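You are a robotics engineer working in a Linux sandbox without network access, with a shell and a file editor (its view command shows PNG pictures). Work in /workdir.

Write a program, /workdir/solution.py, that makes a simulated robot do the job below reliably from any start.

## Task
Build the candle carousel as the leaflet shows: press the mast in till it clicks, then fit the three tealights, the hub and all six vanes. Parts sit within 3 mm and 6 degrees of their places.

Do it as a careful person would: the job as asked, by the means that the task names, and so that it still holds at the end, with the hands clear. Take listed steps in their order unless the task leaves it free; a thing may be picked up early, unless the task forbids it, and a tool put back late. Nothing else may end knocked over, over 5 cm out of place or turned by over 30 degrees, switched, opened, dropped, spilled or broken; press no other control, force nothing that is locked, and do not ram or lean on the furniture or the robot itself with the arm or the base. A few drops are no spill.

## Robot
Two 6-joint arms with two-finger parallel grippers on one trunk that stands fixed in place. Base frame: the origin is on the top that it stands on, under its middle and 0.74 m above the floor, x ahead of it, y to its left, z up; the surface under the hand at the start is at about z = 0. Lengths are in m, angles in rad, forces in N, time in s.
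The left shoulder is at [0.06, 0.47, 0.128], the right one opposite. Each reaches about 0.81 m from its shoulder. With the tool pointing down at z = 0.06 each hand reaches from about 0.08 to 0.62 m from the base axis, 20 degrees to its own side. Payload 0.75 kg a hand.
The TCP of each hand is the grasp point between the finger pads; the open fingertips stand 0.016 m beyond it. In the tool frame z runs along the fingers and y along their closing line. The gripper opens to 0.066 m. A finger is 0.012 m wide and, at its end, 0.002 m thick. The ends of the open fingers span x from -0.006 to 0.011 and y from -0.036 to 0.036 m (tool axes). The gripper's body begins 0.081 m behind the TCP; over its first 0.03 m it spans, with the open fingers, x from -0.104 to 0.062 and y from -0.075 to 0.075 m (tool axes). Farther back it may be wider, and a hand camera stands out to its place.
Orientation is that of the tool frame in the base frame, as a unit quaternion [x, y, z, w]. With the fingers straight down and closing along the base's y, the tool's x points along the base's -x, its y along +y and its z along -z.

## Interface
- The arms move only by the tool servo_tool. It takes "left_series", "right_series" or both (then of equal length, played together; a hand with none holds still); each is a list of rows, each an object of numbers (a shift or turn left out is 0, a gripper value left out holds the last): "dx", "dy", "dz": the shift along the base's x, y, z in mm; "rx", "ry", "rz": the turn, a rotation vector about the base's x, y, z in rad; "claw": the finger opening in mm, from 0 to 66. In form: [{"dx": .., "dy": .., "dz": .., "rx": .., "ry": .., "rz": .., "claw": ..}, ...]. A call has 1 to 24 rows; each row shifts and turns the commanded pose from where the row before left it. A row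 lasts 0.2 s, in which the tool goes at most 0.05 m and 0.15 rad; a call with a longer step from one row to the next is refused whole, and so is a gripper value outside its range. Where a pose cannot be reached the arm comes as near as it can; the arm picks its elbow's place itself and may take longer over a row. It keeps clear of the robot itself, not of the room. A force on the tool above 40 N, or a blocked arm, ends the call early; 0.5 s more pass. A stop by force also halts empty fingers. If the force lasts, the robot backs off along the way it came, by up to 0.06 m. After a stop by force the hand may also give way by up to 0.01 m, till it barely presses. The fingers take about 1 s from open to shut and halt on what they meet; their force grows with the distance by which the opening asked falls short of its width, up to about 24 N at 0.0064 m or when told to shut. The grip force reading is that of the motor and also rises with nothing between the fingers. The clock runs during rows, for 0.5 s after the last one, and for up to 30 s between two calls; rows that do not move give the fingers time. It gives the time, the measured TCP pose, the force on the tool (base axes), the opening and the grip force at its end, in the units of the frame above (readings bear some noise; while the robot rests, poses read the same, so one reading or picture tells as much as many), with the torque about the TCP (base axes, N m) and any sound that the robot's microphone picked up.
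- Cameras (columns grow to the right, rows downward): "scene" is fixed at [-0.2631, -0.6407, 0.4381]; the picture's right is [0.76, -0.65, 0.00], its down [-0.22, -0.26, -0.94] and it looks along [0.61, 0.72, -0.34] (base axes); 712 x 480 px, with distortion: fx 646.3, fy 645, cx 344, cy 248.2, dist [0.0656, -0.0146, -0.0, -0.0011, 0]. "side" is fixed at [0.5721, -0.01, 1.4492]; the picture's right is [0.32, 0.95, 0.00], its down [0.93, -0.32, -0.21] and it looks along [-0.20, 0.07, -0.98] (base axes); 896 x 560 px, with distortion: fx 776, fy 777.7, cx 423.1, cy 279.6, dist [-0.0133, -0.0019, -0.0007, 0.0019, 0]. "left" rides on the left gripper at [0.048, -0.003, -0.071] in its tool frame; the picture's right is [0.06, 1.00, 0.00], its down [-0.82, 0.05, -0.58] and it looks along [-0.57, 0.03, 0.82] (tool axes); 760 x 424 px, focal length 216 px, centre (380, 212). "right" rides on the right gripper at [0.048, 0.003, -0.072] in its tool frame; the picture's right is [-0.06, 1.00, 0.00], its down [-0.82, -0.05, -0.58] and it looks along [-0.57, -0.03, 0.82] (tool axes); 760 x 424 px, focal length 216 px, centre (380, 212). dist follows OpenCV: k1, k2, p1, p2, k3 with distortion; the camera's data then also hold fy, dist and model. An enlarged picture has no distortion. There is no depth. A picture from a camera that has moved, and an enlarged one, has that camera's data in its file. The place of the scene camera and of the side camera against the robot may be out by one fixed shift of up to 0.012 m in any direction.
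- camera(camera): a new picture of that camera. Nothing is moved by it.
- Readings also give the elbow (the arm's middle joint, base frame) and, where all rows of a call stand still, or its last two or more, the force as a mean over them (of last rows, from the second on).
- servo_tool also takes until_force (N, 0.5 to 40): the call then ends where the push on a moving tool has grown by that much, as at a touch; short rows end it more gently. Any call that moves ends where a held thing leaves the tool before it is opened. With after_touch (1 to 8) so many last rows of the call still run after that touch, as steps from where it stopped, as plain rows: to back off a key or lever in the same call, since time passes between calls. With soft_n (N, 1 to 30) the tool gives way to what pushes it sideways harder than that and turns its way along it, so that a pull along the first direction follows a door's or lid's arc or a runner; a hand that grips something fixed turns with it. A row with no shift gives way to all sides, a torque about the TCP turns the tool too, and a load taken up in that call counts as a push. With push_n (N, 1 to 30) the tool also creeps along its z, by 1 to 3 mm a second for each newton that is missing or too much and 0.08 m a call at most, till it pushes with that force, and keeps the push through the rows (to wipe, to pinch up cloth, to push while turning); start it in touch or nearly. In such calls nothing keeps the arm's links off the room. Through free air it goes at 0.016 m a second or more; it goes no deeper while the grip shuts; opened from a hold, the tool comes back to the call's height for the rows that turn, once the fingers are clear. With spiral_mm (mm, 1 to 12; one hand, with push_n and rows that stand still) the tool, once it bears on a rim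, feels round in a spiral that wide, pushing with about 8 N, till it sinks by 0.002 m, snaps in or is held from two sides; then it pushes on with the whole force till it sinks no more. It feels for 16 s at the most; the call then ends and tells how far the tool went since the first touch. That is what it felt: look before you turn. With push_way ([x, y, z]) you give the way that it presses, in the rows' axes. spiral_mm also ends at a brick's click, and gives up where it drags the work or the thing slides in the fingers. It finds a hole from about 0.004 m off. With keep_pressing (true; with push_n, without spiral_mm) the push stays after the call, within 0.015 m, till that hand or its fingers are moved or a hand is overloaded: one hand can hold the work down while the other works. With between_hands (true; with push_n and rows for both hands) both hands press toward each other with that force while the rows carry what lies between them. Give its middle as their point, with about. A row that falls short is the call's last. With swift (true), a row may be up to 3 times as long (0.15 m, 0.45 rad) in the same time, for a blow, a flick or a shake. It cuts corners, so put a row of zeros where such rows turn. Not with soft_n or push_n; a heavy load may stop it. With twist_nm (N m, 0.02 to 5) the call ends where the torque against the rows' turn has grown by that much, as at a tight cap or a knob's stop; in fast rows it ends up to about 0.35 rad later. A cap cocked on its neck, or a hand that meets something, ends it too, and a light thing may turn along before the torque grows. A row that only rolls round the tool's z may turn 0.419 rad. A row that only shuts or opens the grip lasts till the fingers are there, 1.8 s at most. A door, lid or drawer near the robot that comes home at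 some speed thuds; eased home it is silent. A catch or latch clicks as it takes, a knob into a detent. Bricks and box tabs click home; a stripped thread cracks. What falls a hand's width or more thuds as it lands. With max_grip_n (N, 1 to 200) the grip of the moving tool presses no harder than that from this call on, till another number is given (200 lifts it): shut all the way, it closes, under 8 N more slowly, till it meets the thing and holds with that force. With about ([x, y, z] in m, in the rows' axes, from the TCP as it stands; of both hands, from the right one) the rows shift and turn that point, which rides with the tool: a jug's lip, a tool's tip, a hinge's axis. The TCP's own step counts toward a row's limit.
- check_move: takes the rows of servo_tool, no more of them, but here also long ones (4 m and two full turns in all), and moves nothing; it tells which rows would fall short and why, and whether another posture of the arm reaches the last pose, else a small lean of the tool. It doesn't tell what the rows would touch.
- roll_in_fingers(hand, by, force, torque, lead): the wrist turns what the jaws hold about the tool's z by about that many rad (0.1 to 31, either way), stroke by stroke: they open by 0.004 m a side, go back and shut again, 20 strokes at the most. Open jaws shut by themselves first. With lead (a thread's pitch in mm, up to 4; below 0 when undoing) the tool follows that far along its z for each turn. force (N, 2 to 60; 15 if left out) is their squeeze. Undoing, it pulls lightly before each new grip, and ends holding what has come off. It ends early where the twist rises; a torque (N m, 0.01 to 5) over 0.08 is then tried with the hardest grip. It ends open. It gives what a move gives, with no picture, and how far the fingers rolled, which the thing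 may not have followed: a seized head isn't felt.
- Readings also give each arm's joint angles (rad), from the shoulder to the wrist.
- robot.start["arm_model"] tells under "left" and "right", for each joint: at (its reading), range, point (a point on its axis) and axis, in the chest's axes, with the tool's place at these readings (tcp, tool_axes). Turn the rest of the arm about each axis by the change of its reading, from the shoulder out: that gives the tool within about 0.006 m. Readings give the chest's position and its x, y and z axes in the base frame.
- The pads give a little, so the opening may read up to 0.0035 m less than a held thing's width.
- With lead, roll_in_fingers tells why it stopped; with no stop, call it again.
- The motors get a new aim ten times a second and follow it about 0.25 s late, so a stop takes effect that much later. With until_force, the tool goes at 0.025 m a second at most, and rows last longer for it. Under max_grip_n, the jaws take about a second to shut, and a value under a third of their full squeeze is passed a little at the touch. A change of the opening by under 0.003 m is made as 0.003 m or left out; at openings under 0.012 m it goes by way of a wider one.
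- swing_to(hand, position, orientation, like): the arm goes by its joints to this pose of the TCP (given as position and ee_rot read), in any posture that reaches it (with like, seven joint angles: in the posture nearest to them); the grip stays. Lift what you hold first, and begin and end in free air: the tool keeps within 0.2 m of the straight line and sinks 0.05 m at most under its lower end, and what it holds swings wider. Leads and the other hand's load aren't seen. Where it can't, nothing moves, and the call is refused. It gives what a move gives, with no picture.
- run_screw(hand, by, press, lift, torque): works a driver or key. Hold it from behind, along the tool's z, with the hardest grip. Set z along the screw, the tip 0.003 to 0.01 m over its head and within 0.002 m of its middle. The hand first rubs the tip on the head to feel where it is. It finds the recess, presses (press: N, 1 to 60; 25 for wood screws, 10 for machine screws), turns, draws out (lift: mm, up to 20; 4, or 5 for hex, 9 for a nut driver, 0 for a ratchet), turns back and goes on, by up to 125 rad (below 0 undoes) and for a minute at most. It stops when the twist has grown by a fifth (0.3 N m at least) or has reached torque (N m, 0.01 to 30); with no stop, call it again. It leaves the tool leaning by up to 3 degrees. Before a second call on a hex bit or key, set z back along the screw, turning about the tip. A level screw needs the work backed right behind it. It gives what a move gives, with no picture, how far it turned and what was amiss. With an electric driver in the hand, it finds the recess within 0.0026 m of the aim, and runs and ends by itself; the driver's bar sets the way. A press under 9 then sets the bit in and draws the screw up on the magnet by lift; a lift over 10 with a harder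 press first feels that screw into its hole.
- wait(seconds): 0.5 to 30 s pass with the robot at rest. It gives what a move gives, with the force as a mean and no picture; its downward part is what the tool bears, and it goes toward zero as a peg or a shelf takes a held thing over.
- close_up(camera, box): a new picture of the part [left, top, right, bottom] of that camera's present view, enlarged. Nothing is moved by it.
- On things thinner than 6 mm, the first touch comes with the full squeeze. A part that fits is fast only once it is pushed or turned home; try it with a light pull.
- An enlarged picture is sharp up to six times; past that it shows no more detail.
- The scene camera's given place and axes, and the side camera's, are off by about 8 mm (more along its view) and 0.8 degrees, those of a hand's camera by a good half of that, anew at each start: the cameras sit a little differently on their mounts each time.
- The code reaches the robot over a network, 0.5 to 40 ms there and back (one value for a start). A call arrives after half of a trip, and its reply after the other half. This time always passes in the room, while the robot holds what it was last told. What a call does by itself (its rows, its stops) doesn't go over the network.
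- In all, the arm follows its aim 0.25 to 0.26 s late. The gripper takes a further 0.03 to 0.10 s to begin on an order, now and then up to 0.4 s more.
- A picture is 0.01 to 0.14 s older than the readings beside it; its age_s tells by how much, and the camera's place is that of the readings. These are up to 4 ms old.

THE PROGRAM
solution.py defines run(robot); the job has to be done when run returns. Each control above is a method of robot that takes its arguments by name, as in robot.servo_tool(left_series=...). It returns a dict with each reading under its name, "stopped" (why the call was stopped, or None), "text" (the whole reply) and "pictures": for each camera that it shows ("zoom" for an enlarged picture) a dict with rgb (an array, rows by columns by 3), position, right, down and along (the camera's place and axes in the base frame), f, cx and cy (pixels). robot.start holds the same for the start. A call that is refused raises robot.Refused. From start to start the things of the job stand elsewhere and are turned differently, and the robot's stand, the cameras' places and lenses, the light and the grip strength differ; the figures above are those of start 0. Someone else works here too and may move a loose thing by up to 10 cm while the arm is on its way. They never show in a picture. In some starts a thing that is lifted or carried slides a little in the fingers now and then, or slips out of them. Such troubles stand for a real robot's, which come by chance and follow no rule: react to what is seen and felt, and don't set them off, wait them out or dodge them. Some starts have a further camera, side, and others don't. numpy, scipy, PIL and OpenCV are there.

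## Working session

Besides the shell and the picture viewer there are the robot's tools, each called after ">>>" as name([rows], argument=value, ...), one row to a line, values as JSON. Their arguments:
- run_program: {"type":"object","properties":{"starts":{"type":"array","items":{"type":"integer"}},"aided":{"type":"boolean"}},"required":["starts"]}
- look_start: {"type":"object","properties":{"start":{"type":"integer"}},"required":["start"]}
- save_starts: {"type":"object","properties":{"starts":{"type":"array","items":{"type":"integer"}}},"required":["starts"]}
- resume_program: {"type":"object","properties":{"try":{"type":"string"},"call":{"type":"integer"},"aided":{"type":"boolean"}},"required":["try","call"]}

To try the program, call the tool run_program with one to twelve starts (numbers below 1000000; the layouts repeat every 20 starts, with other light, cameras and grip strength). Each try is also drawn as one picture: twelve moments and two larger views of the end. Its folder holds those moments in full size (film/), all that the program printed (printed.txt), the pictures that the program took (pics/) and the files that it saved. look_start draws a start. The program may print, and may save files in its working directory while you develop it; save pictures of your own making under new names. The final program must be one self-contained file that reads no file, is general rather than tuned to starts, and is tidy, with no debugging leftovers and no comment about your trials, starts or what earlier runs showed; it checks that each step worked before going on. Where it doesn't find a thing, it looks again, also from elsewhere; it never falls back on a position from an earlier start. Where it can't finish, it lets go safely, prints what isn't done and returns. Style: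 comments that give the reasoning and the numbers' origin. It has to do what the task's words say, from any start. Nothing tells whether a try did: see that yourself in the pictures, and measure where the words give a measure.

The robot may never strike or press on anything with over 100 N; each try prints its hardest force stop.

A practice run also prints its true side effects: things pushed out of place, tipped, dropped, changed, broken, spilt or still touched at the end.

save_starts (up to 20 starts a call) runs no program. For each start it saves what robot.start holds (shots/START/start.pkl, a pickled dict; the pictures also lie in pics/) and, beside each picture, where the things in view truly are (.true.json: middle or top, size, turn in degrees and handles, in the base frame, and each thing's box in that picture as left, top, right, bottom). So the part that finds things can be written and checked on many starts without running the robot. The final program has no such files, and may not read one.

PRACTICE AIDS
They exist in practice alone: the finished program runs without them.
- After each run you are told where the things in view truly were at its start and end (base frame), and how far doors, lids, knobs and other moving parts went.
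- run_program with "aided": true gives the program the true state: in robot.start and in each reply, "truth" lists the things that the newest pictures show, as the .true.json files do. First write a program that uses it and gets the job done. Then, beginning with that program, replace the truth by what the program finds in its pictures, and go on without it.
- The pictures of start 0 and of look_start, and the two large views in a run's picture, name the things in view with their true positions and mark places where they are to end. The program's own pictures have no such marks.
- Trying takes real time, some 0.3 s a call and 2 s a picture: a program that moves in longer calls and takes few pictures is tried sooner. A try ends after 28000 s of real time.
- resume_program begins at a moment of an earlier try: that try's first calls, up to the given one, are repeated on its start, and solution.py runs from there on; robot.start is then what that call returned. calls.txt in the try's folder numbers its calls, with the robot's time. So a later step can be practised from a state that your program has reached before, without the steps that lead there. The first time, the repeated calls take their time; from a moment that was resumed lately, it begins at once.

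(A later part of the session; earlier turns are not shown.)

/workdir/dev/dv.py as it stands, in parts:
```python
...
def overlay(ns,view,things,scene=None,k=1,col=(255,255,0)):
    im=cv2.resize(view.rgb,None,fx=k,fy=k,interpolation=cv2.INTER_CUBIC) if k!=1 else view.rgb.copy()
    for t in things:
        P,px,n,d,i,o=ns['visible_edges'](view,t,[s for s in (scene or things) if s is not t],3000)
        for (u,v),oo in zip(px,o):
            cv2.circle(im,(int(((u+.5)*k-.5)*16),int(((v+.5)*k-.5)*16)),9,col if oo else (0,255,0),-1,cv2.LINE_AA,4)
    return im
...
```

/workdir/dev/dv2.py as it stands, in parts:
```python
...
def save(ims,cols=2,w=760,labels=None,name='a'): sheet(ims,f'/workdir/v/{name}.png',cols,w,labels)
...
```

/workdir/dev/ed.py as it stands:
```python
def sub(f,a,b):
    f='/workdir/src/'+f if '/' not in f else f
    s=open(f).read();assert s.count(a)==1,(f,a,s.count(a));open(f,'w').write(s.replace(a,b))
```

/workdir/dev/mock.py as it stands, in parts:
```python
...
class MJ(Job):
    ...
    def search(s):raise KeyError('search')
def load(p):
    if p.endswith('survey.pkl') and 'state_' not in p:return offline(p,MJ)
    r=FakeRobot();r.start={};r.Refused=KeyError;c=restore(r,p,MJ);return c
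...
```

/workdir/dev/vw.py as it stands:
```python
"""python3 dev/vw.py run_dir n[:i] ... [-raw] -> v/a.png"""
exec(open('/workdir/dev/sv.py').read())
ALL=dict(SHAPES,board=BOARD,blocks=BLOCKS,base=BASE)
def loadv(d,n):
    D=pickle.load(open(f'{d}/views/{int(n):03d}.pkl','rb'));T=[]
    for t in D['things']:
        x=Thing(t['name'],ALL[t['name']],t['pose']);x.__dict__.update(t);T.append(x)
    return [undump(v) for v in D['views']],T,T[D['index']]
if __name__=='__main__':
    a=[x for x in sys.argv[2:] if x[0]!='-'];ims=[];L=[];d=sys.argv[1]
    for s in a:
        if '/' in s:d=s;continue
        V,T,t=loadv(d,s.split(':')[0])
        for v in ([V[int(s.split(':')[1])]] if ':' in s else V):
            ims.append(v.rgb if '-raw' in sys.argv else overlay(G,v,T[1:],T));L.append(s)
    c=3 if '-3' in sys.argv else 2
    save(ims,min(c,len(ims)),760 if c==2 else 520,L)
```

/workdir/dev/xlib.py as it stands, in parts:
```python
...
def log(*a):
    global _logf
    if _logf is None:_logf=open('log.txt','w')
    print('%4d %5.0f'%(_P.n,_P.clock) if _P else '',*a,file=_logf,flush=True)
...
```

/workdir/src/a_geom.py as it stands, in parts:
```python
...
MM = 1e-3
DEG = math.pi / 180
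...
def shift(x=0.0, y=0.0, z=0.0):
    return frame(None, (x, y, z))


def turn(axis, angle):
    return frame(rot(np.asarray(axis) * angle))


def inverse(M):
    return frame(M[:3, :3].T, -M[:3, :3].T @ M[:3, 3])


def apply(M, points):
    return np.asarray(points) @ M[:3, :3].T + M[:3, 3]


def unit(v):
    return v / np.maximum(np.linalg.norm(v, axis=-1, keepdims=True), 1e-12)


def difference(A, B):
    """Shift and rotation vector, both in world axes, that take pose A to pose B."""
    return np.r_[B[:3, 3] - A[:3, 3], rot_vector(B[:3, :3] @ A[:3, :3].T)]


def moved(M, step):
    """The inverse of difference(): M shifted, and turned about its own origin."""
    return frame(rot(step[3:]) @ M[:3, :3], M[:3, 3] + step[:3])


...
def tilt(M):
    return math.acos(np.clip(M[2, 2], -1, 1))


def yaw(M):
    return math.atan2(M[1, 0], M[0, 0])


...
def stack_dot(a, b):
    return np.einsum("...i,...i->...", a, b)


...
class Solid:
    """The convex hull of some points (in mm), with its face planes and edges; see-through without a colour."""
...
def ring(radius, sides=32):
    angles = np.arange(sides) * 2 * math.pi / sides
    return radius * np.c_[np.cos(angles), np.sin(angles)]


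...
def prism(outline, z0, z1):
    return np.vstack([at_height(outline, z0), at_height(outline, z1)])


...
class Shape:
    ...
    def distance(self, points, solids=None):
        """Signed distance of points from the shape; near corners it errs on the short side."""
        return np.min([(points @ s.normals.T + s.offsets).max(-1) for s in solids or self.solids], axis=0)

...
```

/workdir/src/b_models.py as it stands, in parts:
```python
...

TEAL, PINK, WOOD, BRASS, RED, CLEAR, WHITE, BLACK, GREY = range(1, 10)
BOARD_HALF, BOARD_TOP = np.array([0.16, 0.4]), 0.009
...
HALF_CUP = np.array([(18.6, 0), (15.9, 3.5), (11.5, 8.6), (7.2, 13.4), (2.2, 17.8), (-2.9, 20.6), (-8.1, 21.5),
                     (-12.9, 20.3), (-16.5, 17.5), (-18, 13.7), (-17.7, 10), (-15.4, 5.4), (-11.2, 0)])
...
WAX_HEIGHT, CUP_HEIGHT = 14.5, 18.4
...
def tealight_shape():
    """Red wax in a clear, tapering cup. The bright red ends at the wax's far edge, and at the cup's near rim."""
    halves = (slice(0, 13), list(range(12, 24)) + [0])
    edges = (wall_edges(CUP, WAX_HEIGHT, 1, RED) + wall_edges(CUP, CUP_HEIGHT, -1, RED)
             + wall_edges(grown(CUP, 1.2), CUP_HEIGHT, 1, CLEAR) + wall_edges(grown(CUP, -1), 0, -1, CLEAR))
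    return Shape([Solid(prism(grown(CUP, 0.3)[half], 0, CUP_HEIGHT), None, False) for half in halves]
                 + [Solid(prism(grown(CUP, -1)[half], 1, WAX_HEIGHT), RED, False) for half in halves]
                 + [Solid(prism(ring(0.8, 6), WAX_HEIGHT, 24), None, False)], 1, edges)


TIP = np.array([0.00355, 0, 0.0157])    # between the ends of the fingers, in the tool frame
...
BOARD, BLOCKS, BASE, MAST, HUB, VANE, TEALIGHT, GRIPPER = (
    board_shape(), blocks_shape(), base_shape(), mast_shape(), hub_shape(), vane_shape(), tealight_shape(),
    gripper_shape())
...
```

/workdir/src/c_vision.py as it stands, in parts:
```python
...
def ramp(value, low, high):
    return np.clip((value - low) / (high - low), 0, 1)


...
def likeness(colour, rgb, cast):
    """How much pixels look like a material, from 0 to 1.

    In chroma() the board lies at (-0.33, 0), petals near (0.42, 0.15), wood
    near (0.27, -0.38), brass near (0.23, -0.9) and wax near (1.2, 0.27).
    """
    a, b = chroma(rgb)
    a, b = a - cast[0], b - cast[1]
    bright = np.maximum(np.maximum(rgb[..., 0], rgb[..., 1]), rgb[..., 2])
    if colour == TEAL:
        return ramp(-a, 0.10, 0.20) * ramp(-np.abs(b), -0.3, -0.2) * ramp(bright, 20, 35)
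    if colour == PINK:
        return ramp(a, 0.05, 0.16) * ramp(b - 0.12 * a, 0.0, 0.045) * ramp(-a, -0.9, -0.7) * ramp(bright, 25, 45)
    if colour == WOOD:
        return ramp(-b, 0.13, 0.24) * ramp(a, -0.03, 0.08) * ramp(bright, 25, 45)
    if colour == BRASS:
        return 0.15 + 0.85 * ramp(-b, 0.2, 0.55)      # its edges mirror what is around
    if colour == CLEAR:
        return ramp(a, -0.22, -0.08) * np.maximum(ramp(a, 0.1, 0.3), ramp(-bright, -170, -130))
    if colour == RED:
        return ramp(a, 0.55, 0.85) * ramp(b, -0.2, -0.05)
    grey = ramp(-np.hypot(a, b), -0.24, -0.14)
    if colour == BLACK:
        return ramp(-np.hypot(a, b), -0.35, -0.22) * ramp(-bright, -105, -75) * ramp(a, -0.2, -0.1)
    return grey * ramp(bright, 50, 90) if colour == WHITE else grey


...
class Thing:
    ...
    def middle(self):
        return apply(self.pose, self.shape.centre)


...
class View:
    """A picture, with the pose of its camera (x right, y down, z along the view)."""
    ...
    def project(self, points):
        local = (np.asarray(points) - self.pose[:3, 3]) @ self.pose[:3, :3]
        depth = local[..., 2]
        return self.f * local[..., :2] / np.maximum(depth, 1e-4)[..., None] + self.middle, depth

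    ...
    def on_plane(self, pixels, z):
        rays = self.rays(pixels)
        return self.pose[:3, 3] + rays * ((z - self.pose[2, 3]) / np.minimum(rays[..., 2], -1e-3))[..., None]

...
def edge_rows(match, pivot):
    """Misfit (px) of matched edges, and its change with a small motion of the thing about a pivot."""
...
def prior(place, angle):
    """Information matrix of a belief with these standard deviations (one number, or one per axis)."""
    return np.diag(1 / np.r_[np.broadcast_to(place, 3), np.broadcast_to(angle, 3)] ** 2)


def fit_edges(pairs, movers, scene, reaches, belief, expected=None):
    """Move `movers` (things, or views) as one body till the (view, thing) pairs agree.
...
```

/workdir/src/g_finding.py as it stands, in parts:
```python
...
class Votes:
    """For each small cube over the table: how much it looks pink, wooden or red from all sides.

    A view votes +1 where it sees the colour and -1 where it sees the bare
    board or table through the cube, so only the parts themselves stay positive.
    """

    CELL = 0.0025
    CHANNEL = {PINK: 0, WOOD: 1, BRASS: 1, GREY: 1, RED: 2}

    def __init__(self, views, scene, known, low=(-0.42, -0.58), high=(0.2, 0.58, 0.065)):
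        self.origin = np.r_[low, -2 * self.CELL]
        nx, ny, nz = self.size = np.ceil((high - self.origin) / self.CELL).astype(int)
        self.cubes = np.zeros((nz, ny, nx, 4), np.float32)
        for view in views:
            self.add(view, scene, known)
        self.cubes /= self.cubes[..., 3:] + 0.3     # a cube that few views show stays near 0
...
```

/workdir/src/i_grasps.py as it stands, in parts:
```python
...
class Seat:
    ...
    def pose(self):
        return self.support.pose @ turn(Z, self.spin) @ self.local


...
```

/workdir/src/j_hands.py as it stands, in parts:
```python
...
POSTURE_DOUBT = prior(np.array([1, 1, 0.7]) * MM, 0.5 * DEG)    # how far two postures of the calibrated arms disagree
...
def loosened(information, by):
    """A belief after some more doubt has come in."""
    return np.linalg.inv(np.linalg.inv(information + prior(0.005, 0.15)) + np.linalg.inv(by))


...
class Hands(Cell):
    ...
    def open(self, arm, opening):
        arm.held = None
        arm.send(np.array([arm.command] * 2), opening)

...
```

```bash
cd /workdir; cat > dev/errs.py <<'E'
"""python3 dev/errs.py runs/023_* : error statistics of aided fits + lowered stats"""
import sys,re,collections,numpy as np
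np.set_printoptions(precision=1,suppress=True,linewidth=160)
D=collections.defaultdict(list);L=collections.defaultdict(list)
for d in sys.argv[1:]:
    last=None
    for l in open(d+'/log.txt',errors='ignore'):
        m=re.search(r'refit (\w+) share ([\d.]+) (\d+)',l)
        if m:last=m.groups()
        m=re.search(r'view (\d+) ERR \[(.*?)\] yaw (\S+) tilt (\S+)/(\d+)',l)
        if m:D[last[0]].append((d[5:],int(m[1]),float(last[1]),[float(x) for x in m[2].split()]+[float(m[3]),float(m[4])-int(m[5])]))
        m=re.search(r'DELIVER (\w+)',l)
        if m:part=m[1]
        m=re.search(r'lowered to (\S+) \[(.*?)\]',l)
        if m:L[part,int(m[1])].append([float(x) for x in m[2].split()])
for k,v in D.items():
    E=np.array([x[3] for x in v]);print(k,len(v),'median',np.median(E,0),'p90',np.percentile(abs(E),90,axis=0),'share p5 %.2f'%np.percentile([x[2] for x in v],5))
    for x in v:
        if max(map(abs,x[3][:3]))>2.2 or max(map(abs,x[3][3:]))>3.5:print('    ',x)
for k in sorted(L):
    a=np.array(L[k]);print(k,len(a),'lat p90 %.1f'%np.percentile(np.hypot(a[:,0],a[:,1]),90),'z',np.percentile(a[:,2],[0,10,50,90,100]))
E
python3 dev/errs.py runs/023_*
```

```text
mast 21 median [-0.2  0.8  0.8  0.   0.4] p90 [1.2 2.  1.5 0.  0.8] share p5 0.78
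     ('023_start25', 22, 0.74, [-3.2, 4.5, 0.2, 0.0, 0.8])
base 15 median [ 0.   0.  -0.5  0.   0.1] p90 [0.6 0.6 0.8 0.1 0.1] share p5 0.83
tealight 70 median [-0.1  0.3 -1.9  0.1  0.5] p90 [1.1 1.2 3.9 1.7 5.6] share p5 0.61
     ('023_start25', 6, 0.74, [-0.6, 0.1, 2.1, -0.8, -5.699999999999999])
     ('023_start25', 7, 0.62, [-0.4, 0.9, 1.7, -4.8, 2.1999999999999993])
     ('023_start25', 8, 0.46, [-0.8, -6.5, -12.1, 3.0, -2.9000000000000004])
     ('023_start25', 11, 0.73, [0.3, -0.2, -2.3, -1.7, 1.0])
     ('023_start30', 6, 0.8, [-0.1, 0.2, -4.4, 1.4, 3.4])
     ('023_start30', 7, 0.8, [-0.5, 1.2, -2.6, 1.6, 0.6])
     ('023_start30', 8, 0.78, [-0.6, 0.0, -2.4, 0.6, 0.9])
     ('023_start30', 11, 0.86, [1.7, 0.4, -4.3, -1.8, -4.4])
     ('023_start30', 12, 0.86, [2.0, -0.6, -2.8, -3.2, -5.699999999999999])
     ('023_start30', 13, 0.73, [-0.1, -0.2, -2.8, 0.3, -4.5])
     ('023_start30', 15, 0.78, [1.0, -0.5, -1.9, -0.4, 3.9])
     ('023_start30', 20, 0.78, [-0.7, -0.3, -3.9, -0.5, 7.5])
     ('023_start30', 21, 0.79, [-1.0, 0.5, -3.3, 1.1, 4.4])
     ('023_start30', 22, 0.79, [-0.4, -0.2, -2.2, 1.1, -4.2])
     ('023_start30', 27, 0.7, [2.2, 1.8, -8.9, 1.0, 5.6])
     ('023_start34', 6, 0.7, [-0.5, 0.5, -3.9, 0.8, 5.6])
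     ('023_start34', 7, 0.7, [0.8, 1.2, -4.0, -0.1, 3.1])
     ('023_start34', 8, 0.7, [-0.5, 0.3, -3.4, -0.8, -2.0])
     ('023_start34', 10, 0.83, [0.2, 0.7, -2.0, 0.7, 8.2])
     ('023_start34', 12, 0.83, [1.1, 0.7, -4.0, -4.8, -2.6000000000000014])
     ('023_start34', 13, 0.79, [1.5, 0.4, -3.6, -4.4, -1.6999999999999993])
     ('023_start34', 14, 0.73, [0.8, 1.0, -2.4, 0.2, -3.8])
     ('023_start34', 21, 0.71, [0.1, 0.3, -3.1, 0.1, 0.2])
     ('023_start34', 24, 0.85, [-0.6, 0.4, -2.6, 0.1, 8.3])
     ('023_start37', 6, 0.87, [-0.9, 0.0, -3.1, 0.6, 1.5])
     ('023_start37', 7, 0.79, [-0.0, -0.0, -2.5, -0.2, 1.5])
     ('023_start37', 10, 0.82, [-0.3, 0.1, -0.7, -0.5, 10.9])
     ('023_start37', 12, 0.82, [0.8, 0.6, -4.1, -0.8, -2.1999999999999993])
     ('023_start37', 13, 0.81, [1.2, 0.4, -3.0, -0.4, -2.3000000000000007])
     ('023_start37', 14, 0.68, [0.2, -0.4, -2.6, -0.9, -1.5])
hub 138 median [ 0.  -0.1 -0.5  0.   0.3] p90 [0.7 0.7 1.  2.7 1.2] share p5 0.81
     ('023_start30', 49, 0.85, [-0.6, -0.4, 0.4, 20.6, -1.0])
     ('023_start30', 55, 0.85, [-0.1, -0.3, 0.1, 17.6, -1.0])
     ('023_start30', 61, 0.86, [-0.2, -0.5, 0.4, 9.5, -0.8])
     ('023_start30', 66, 0.82, [-0.4, -0.3, 0.1, 13.1, 1.2])
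     ('023_start34', 78, 0.85, [0.7, -0.3, -0.5, 4.0, 0.1])
vane 186 median [-0.2  0.  -0.8 -0.1 -0.3] p90 [1.1 1.1 1.8 0.8 1.3] share p5 0.78
     ('023_start25', 38, 0.9, [-1.8, -2.3, -0.1, -1.0, 0.0])
     ('023_start25', 103, 0.91, [-3.5, -0.8, -2.4, -0.3, -0.7999999999999998])
     ('023_start34', 35, 0.94, [0.0, 0.2, -1.1, 0.8, -3.5999999999999943])
     ('023_start34', 39, 0.78, [0.3, -0.1, -3.0, 0.8, 3.2])
     ('023_start34', 44, 0.82, [0.6, 6.0, 6.7, -1.4, 6.3])
     ('023_start34', 45, 0.91, [0.5, 5.2, 6.5, -1.0, 6.0])
     ('023_start34', 46, 0.72, [-1.0, 4.9, 4.0, 0.0, 4.2])
     ('023_start34', 74, 0.88, [-2.7, 1.0, 0.8, -1.4, -0.29999999999999716])
     ('023_start34', 77, 0.92, [0.2, 0.7, -3.0, -0.4, 4.1])
('hub', -5) 1 lat p90 0.9 z [4.4 4.4 4.4 4.4 4.4]
('hub', -1) 4 lat p90 0.7 z [0.3 0.5 1.1 2.9 3.6]
('hub', 14) 5 lat p90 0.7 z [-1.9 -1.6 -0.1  4.1  6.5]
('hub', 24) 5 lat p90 0.8 z [-0.5 -0.5  0.2  0.6  0.8]
('hub', 31) 1 lat p90 0.9 z [1.6 1.6 1.6 1.6 1.6]
('hub', 37) 5 lat p90 1.7 z [0.4 0.6 1.7 3.7 4.7]
('mast', -1) 4 lat p90 3.7 z [3.5 3.6 3.9 4.1 4.2]
('mast', 7) 4 lat p90 1.8 z [-0.8 -0.   2.   2.6  2.8]
('mast', 17) 4 lat p90 1.2 z [-1.5 -1.   0.2  0.5  0.6]
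('tealight', -1) 14 lat p90 1.5 z [-0.4 -0.3  0.5  2.   2.1]
('tealight', 3) 3 lat p90 1.0 z [-2.5 -2.2 -0.7  0.1  0.3]
('tealight', 9) 11 lat p90 0.8 z [-0.5 -0.4  0.4  1.2  1.3]
('vane', -7) 3 lat p90 1.9 z [5.2 5.3 5.5 7.8 8.4]
('vane', -3) 24 lat p90 1.2 z [0.7 1.1 2.2 4.4 7.1]
('vane', 7) 27 lat p90 1.0 z [-2.8 -1.3  1.   4.   5.8]
('vane', 17) 27 lat p90 1.0 z [-2.4 -1.6 -0.3  0.8  2.6]
('vane', 24) 3 lat p90 1.4 z [-4.6 -4.2 -2.2 -1.1 -0.9]
```

```bash
cd /workdir
grep -a -A14 ' 206   297 PLAN' runs/023_start34/log.txt | grep -v '^  File\|^    \w\|^ *[~^]*$' | cut -c1-150;python3 dev/vw.py runs/023_start34 44 45 46 77
```

```text
 206   297 PLAN vane [ -15.24 -175.36   28.91] r w9 lean1 c0.45 -> r w9 lean2 c0.47 on hub yaw -93 spin 0
 208   301 refit vane share 0.82 273 [ 1.76  5.44  9.86  3.76 -5.71 -1.12]
 208   301    view 44 ERR [0.6 6.  6.7] yaw -1.4 tilt 6.3/0 true [ -15. -176.   29.] -90
 208   301 TROUBLE Traceback (most recent call last):
<run_path>.Trouble: the vane has shifted
 208   301 STATE vane1 call 208
```

View /workdir/v/a.png

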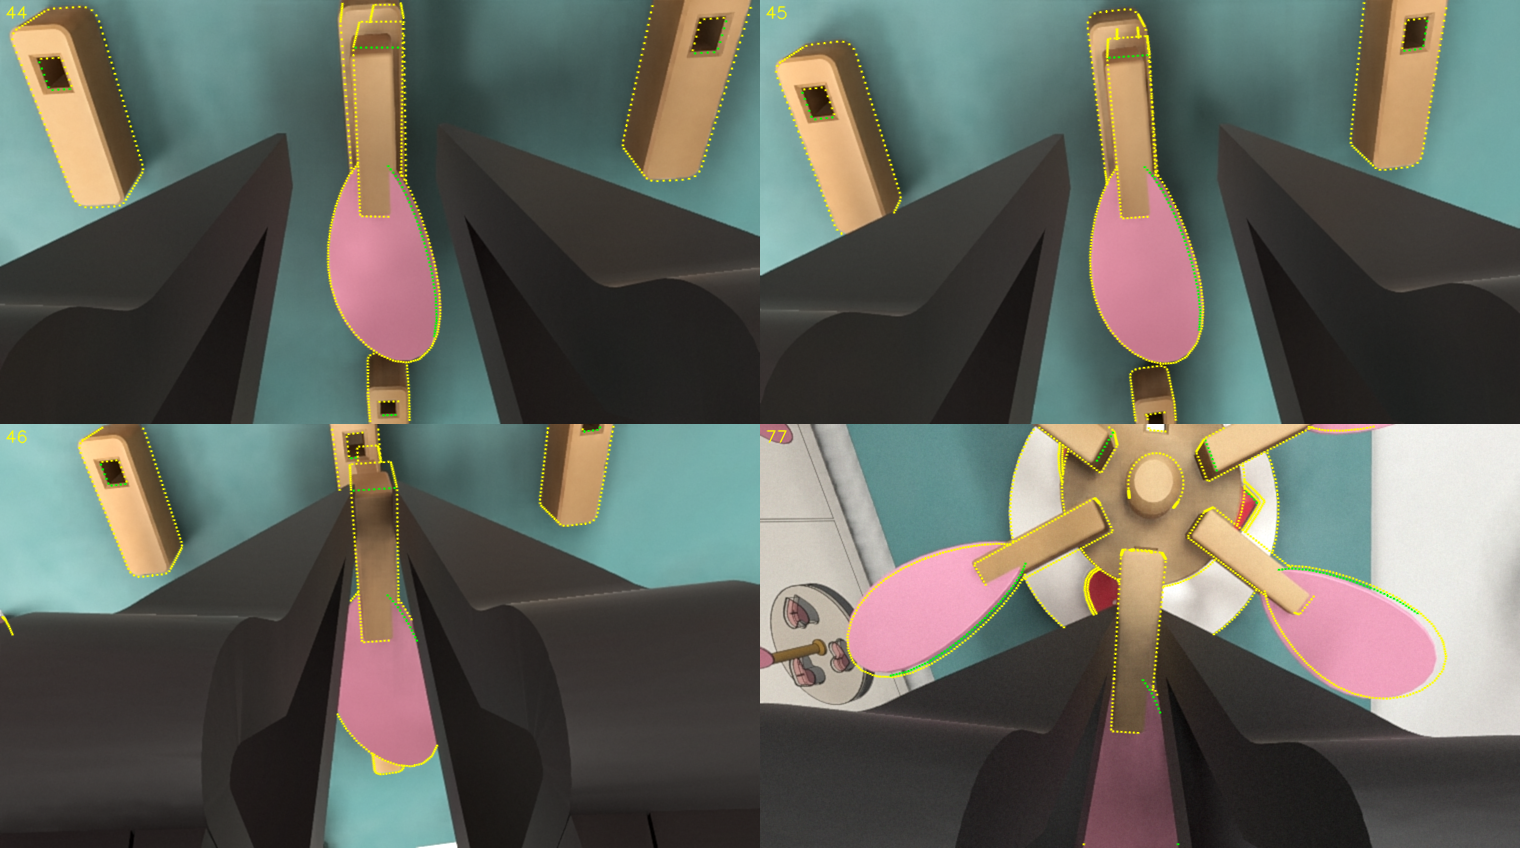

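```bash
cd /workdir; cat dev/sv.py; cat dev/dv2.py; cat > dev/t50.py <<'E'
import sys;sys.argv=sys.argv[:1]
exec(open('/workdir/dev/vw.py').read().split("if __name__")[0])
V,T,t=loadv('runs/023_start34',44)
_,T0,_=loadv('runs/023_start34',43)
t0=min([x for x in T0 if x.name=='vane'],key=lambda x:np.linalg.norm(x.middle-t.middle))
print(t0.pose[:3,3]/MM, np.sqrt(np.diag(np.linalg.inv(t0.information)))/[MM,MM,MM,DEG,DEG,DEG])
b=loosened(t0.information,POSTURE_DOUBT);ims=[]
for reaches,belief in (((3,2,1.5,1),b),((10,7,4,2.5,1.5,1),loosened(b,prior(.006,.15)))):
    t.pose=t0.pose.copy()
    for k in range(1,len(reaches)+1):
        t.pose=t0.pose.copy()
        f=fit_edges([(V[0],t)],[t],T,reaches[:k],belief);print(reaches[:k],'%.2f %.2f'%(f.share,f.agreement),f.count,difference(t0.pose,t.pose)/[MM,MM,MM,DEG,DEG,DEG])
    ims.append(overlay(G,V[0],[t],T)[:, 200:560])
t.pose=t0.pose.copy();ims.append(overlay(G,V[0],[t],T)[:, 200:560])
cv2.imwrite('v/a.png',cv2.resize(np.hstack(ims),None,fx=1.4,fy=1.4)[...,::-1])
E
python3 dev/t50.py
```

```text
exec(open('/workdir/dev/dv2.py').read())
class Dummy: pass
def undump(d):
    v=View(dict(rgb=cv2.imdecode(d['rgb'],1),f=d['f'],cx=d['cx'],cy=d['cy']),d['pose'],d['cast'])
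    v.blockers=[Thing(n,fingers_shape(o) if n=='fingers' else GRIPPER,p) for n,o,p in d['blockers']];v.side=d['side'];v.read_angles=d['read'];return v
def load_survey(path):
    D=pickle.load(open(path,'rb'));return [undump(d) for d in D['views']],D
def truth(k):
    T={}
    for f in glob.glob(f'/workdir/shots/{k%20}/pics/*.true.json'):
        for t in json.load(open(f))['things']:T[(t['name'],tuple(t['centre']))]=t
    T=list(T.values());b=[t for t in T if 'board' in t['name']][0]['centre']
    for t in T:t['w']=np.array(t['centre'])-[b[0],b[1],0]
    return T
def relocalised(path):
    V,D=load_survey(path);cache=path+'.loc';sc=Scene([])
    import os
    if os.path.exists(cache):
        for v,(p,b) in zip(V,pickle.load(open(cache,'rb'))):v.pose=p;v.blockers[0 if v.side=='left' else 1].pose=b
        return V,D
    out=[]
    for v in V:
        tool=v.blockers[0 if v.side=='left' else 1]
        fit_edges([(v,t) for t in sc.fixed],[v,tool],sc.things,(5,3,2,1),prior(.0015,.005));out.append((v.pose,tool.pose))
    pickle.dump(out,open(cache,'wb'));return V,D
BBOX={'vane':np.array([.0405,0,.003]),'hub':np.array([0,0,.017]),'tealight':np.array([0,0,.012]),'mast':np.array([0,0,.075])}
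def compare(found,k,verbose=True):
    T=truth(k);out=[]
    for t in T:
        n=[x for x in ('vane','hub','tealight') if x in t['name']]
        if not n:continue
        F=[f for f in found if f.name==n[0]];d=[np.linalg.norm(apply(f.pose,BBOX[f.name])-t['w']) for f in F]
        if not F or min(d)>.02:out.append((n[0],t['w'],None));continue
        f=F[int(np.argmin(d))];dy=(yaw(f.pose)/DEG-t['yaw']+180)%360-180
        if n[0]=='tealight':dy=(dy+270)%360-180
        if n[0]=='hub':dy=(dy+30)%60-30
        out.append((n[0],t['w'],np.r_[(apply(f.pose,BBOX[f.name])-t['w'])/MM,dy,tilt(f.pose)/DEG-t['tilt']]))
    return out
def crops(V,at,things,n=4,half=.07,size=300,scene=None):
    t=Thing('x',VANE,shift(*at)@shift(-.04));out=[]
    for v in best_views(V,t,[],n):
        px,d=v.project(np.array(at));r=half*v.f/d;k=size/(2*r)
        w=View(dict(rgb=cv2.warpAffine(v.rgb,np.array([[k,0,size/2-k*px[0]],[0,k,size/2-k*px[1]]]),(size,size),flags=cv2.INTER_CUBIC),f=v.f*k,cx=size/2+k*(v.middle[0]-px[0])+.5,cy=size/2+k*(v.middle[1]-px[1])+.5),v.pose,v.cast);w.blockers=v.blockers
        out.append(overlay(G,w,things,scene))
    return out+[np.zeros((size,size,3),np.uint8)]*(n-len(out))
"""load all src modules (or up to a letter) into the caller's namespace"""
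import sys,glob,pickle,time,json
sys.path.insert(0,'/workdir/dev')
from dv import *
for f in sorted(glob.glob('/workdir/src/*.py')):exec(compile(open(f).read(),f,'exec'),globals())
G=globals()
def save(ims,cols=2,w=760,labels=None,name='a'): sheet(ims,f'/workdir/v/{name}.png',cols,w,labels)
def log(*a): print(*a)
def keep(*a,**k): pass
[ -14.978 -134.232   25.608] [0.16  0.101 0.211 0.213 0.573 0.136]
(3,) 0.62 0.53 261 [ 1.426  1.234  2.564  1.281 -2.278 -1.211]
(3, 2) 0.61 0.51 265 [ 1.339  0.97   2.062  1.112 -2.103 -1.132]
(3, 2, 1.5) 0.60 0.49 263 [ 1.27   0.592  1.392  0.856 -1.785 -1.074]
(3, 2, 1.5, 1) 0.62 0.50 262 [ 0.642  0.014  0.214  0.302 -1.055 -0.515]
(10,) 0.36 0.33 261 [ 0.611  6.857 14.487  6.372 -4.136 -0.286]
(10, 7) 0.38 0.33 271 [ 1.192  8.76  16.21   6.17  -7.945 -0.397]
(10, 7, 4) 0.49 0.41 267 [ 1.399  9.355 15.687  5.288 -8.607 -0.463]
(10, 7, 4, 2.5) 0.57 0.49 265 [ 1.79   8.221 13.297  4.315 -7.682 -0.889]
(10, 7, 4, 2.5, 1.5) 0.76 0.60 265 [ 1.838  5.757 10.285  3.843 -6.16  -1.117]
(10, 7, 4, 2.5, 1.5, 1) 0.82 0.62 273 [ 1.764  5.437  9.856  3.763 -5.711 -1.116]
```

View /workdir/v/a.png

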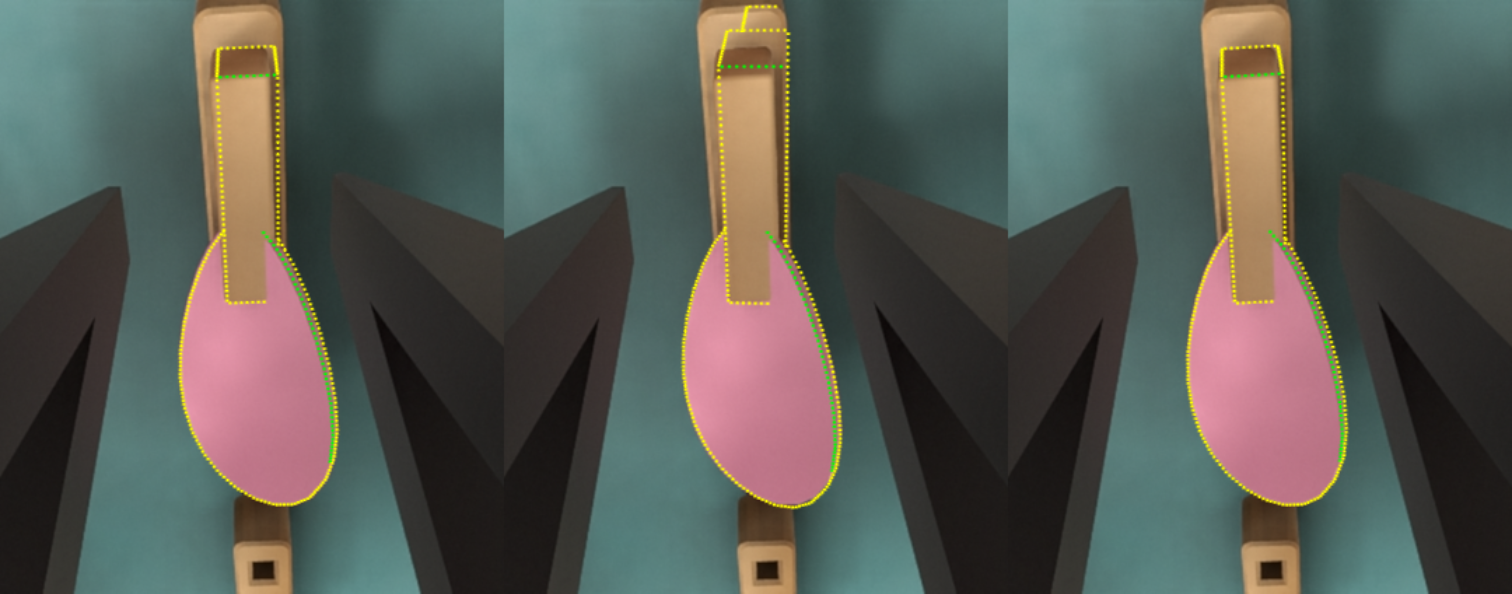

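```bash
cd /workdir; cat > dev/bench.py <<'E'
"""replay of saved refits: cases(run dirs) -> list of dicts"""
import sys,re
_a=sys.argv;sys.argv=sys.argv[:1]
exec(open('/workdir/dev/vw.py').read().split("if __name__")[0]);sys.argv=_a
np.set_printoptions(precision=1,suppress=True,linewidth=170)
BB={'vane':np.array([.0411,0,.0035]),'hub':np.array([0,0,.017]),'tealight':np.array([0,0,.012]),'mast':np.array([0,0,.075]),'base':np.array([0,0,.01])}
def cases(dirs,name):
    for d in dirs:
        for l in open(d+'/log.txt',errors='ignore'):
            m=re.search(r'refit (\w+) share ([\d.]+) (\d+) \[(.*?)\]',l)
            if m:last=m
            m=re.search(r'view (\d+) ERR',l)
            if m and last[1]==name:
                n=int(m[1]);V,T,t=loadv(d,n);D=pickle.load(open(f'{d}/views/{n:03d}.pkl','rb'))
                diff=np.array([float(x) for x in last[4].split()])*[MM,MM,MM,DEG,DEG,DEG]
                found=float(last[2])>t.shape.least_share
                pre=moved(t.pose,-diff) if found else t.pose.copy()
                at=apply(t.pose,BB[name])+D['origin'];TT=D['truth']['things'] if isinstance(D['truth'],dict) else D['truth']
                tr=min((x for x in TT if name in x['name']),key=lambda x:np.linalg.norm(at-x['centre']))
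                fing=V[0].blockers[0 if V[0].side=='left' else 1];op=abs(fing.shape.corners[:,1]).min()*2
                held=t.shape.distance(apply(inverse(t.pose),apply(fing.pose,TIP-[0,0,.002]))[None])[0]<.002
                yield dict(d=d,n=n,V=V,T=T,t=t,pre=pre,post=t.pose.copy(),centre=np.array(tr['centre'])-D['origin'],yaw=tr['yaw'],tilt=tr['tilt'],held=held,tool=fing.pose,seated=bool(t.seat),share=float(last[2]))
def err(c,pose):
    n=c['t'].name;dy=(yaw(pose)/DEG-c['yaw']+{'tealight':90,'base':-90}.get(n,0)+180)%360-180
    if n=='hub':dy=(dy+30)%60-30
    return np.r_[(apply(pose,BB[n])-c['centre'])/MM,dy*(n!='mast'),tilt(pose)/DEG-c['tilt']]
def flat_truth(c):return shift(*c['centre']-[0,0,.012])@turn(Z,(c['yaw']-90)*DEG)
def crop(v,at,half,size):
    px,d=v.project(np.array(at));r=half*v.f/d;k=size/(2*r)
    w=View(dict(rgb=cv2.warpAffine(v.rgb,np.array([[k,0,size/2-k*px[0]],[0,k,size/2-k*px[1]]]),(size,size),flags=cv2.INTER_CUBIC),f=v.f*k,cx=size/2+k*(v.middle[0]-px[0])+.5,cy=size/2+k*(v.middle[1]-px[1])+.5),v.pose,v.cast);w.blockers=v.blockers;return w
E
cat > dev/t51.py <<'E'
exec(open('/workdir/dev/bench.py').read())
C=list(cases(sorted(glob.glob('runs/023_*')),'tealight'));ims=[];L=[]
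for c in C:
    if (c['d'][-2:],c['n']) in [('30',6),('30',20),('30',27),('34',10),('34',12),('34',24),('37',10),('25',11)]:
        w=crop(c['V'][0],c['centre']+[0,0,.003],.03,380);ims.append(w.rgb);L.append('%s %d'%(c['d'][-2:],c['n']))
save(ims,4,380,L)
E
python3 dev/t51.py
```

```text
(no output)
```

View /workdir/v/a.png

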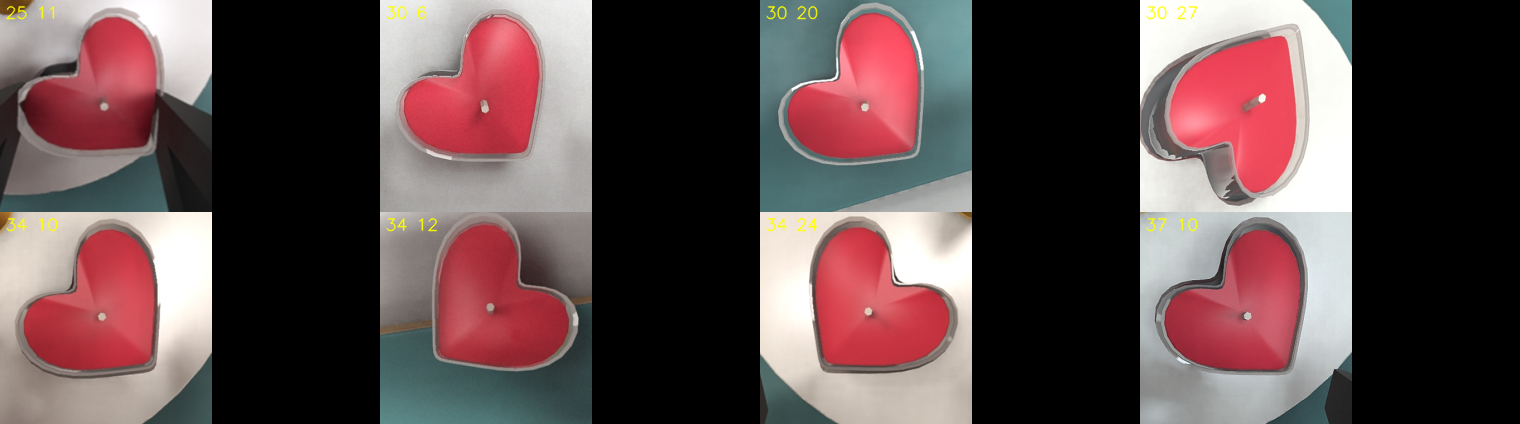

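```bash
cd /workdir; python3 - <<'E'
exec(open('/workdir/dev/ed.py').read())
sub('b_models.py','TEAL, PINK, WOOD, BRASS, RED, CLEAR, WHITE, BLACK, GREY = range(1, 10)','TEAL, PINK, WOOD, BRASS, RED, CLEAR, WICK, WHITE, BLACK, GREY = range(1, 11)')
sub('b_models.py','[Solid(prism(ring(0.8, 6), WAX_HEIGHT, 24), None, False)], 1, edges)','[Solid(prism(ring(0.9, 20), WAX_HEIGHT, 24), WICK)], 1, edges)')
sub('c_vision.py','''    if colour == RED:
''','''    if colour == WICK:
        return ramp(-a, -0.6, -0.35)
    if colour == RED:
''')
sub('g_finding.py','GREY: 1, RED: 2}','GREY: 1, RED: 2, WICK: 2}')
E
cat > dev/t52.py <<'E'
exec(open('/workdir/dev/bench.py').read())
C=[c for c in cases(sorted(glob.glob('runs/023_*')),'tealight') if c['tilt']==0];print(len(C))
rows=[];ims=[]
for c in C:
    t=c['t'];t.shape=TEALIGHT;t.pose=flat_truth(c);v=c['V'][-1]
    f=fit_edges([(v,t)],[t],c['T'],(2,1.5,1,1),prior(np.array([1,1,.3])*MM,np.array([.15,.15,1])*DEG))
    m=f.matches[0];r=edge_rows(m,t.pose[:3,3])[0]*m['depth']/v.f/MM
    eye=apply(inverse(t.pose),v.pose[:3,3]);P=m['local']
    # outward normal in the plane from the picture normal
    a=v.on_plane(v.project(apply(t.pose,P))[0]+m['normals'],0)-v.on_plane(v.project(apply(t.pose,P))[0],0);nl=unit(a@t.pose[:3,:3])
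    e=eye-P;ob=stack_dot(e,nl)/e[:,2]
    for k in range(len(P)):
        if m['weight'][k]>.3:rows.append((m['colours'][k],round(P[k,2]/MM,1),P[k,0]/MM,abs(P[k,1]/MM),r[k],ob[k],nl[k,0]))
    if len(ims)<8 and c['n']%3==0:ims.append(overlay(G,crop(v,c['centre']+[0,0,.003],.03,380),[t],c['T']))
R=np.array(rows);np.set_printoptions(precision=2)
for col,z in ((RED,14.5),(RED,18.4),(CLEAR,18.4),(CLEAR,0),(WICK,24)):
    S=R[(R[:,0]==col)&(R[:,1]==z)&(abs(R[:,4])<1)]
    A=np.c_[np.ones(len(S)),S[:,5],S[:,6]];k=np.linalg.lstsq(A,S[:,4],rcond=None)[0]
    print(col,z,len(S),'grow,-dz,dx',k,'rms %.2f'%np.std(S[:,4]-A@k),'obliq',np.percentile(S[:,5],[5,50,95]))
    if col!=WICK:
        i=np.argmin(np.linalg.norm(S[:,None,2:4]-HALF_CUP,axis=2),1);print('    ',np.array([np.median(S[i==j,4]) if (i==j).sum()>5 else np.nan for j in range(13)]))
cv2.imwrite('v/a.png',np.vstack([np.hstack(ims[:4]),np.hstack(ims[4:8])])[...,::-1])
E
python3 dev/t52.py
```

```text
44
5 14.5 3955 grow,-dz,dx [-0.29 -0.08  0.23] rms 0.31 obliq [-2.15 -0.17 -0.02]
     [-0.14 -0.02 -0.01 -0.02 -0.08 -0.33 -0.62 -0.73 -0.73 -0.56 -0.2  -0.18 -0.43]
5 18.4 1146 grow,-dz,dx [-0.19  0.1   0.1 ] rms 0.23 obliq [0.01 0.28 2.83]
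     [-0.12  0.01  0.01  0.01  0.01 -0.09 -0.06 -0.08 -0.09 -0.14  0.01 -0.16 -0.47]
6 18.4 3549 grow,-dz,dx [-0.18  0.01  0.01] rms 0.38 obliq [-2.29 -0.18 -0.03]
     [-0.15 -0.07 -0.08 -0.1  -0.08 -0.1  -0.11 -0.11 -0.15 -0.1  -0.2  -0.45 -0.48]
6 0 416 grow,-dz,dx [ 0.06 -0.95 -0.06] rms 0.38 obliq [0.   0.08 0.31]
     [  nan -0.2  -0.11 -0.1  -0.34 -0.17 -0.2  -0.   -0.22 -0.11  0.17  0.06 -0.12]
7 24 476 grow,-dz,dx [-0.13  0.04 -0.51] rms 0.35 obliq [-3.43 -0.13  0.35]
```

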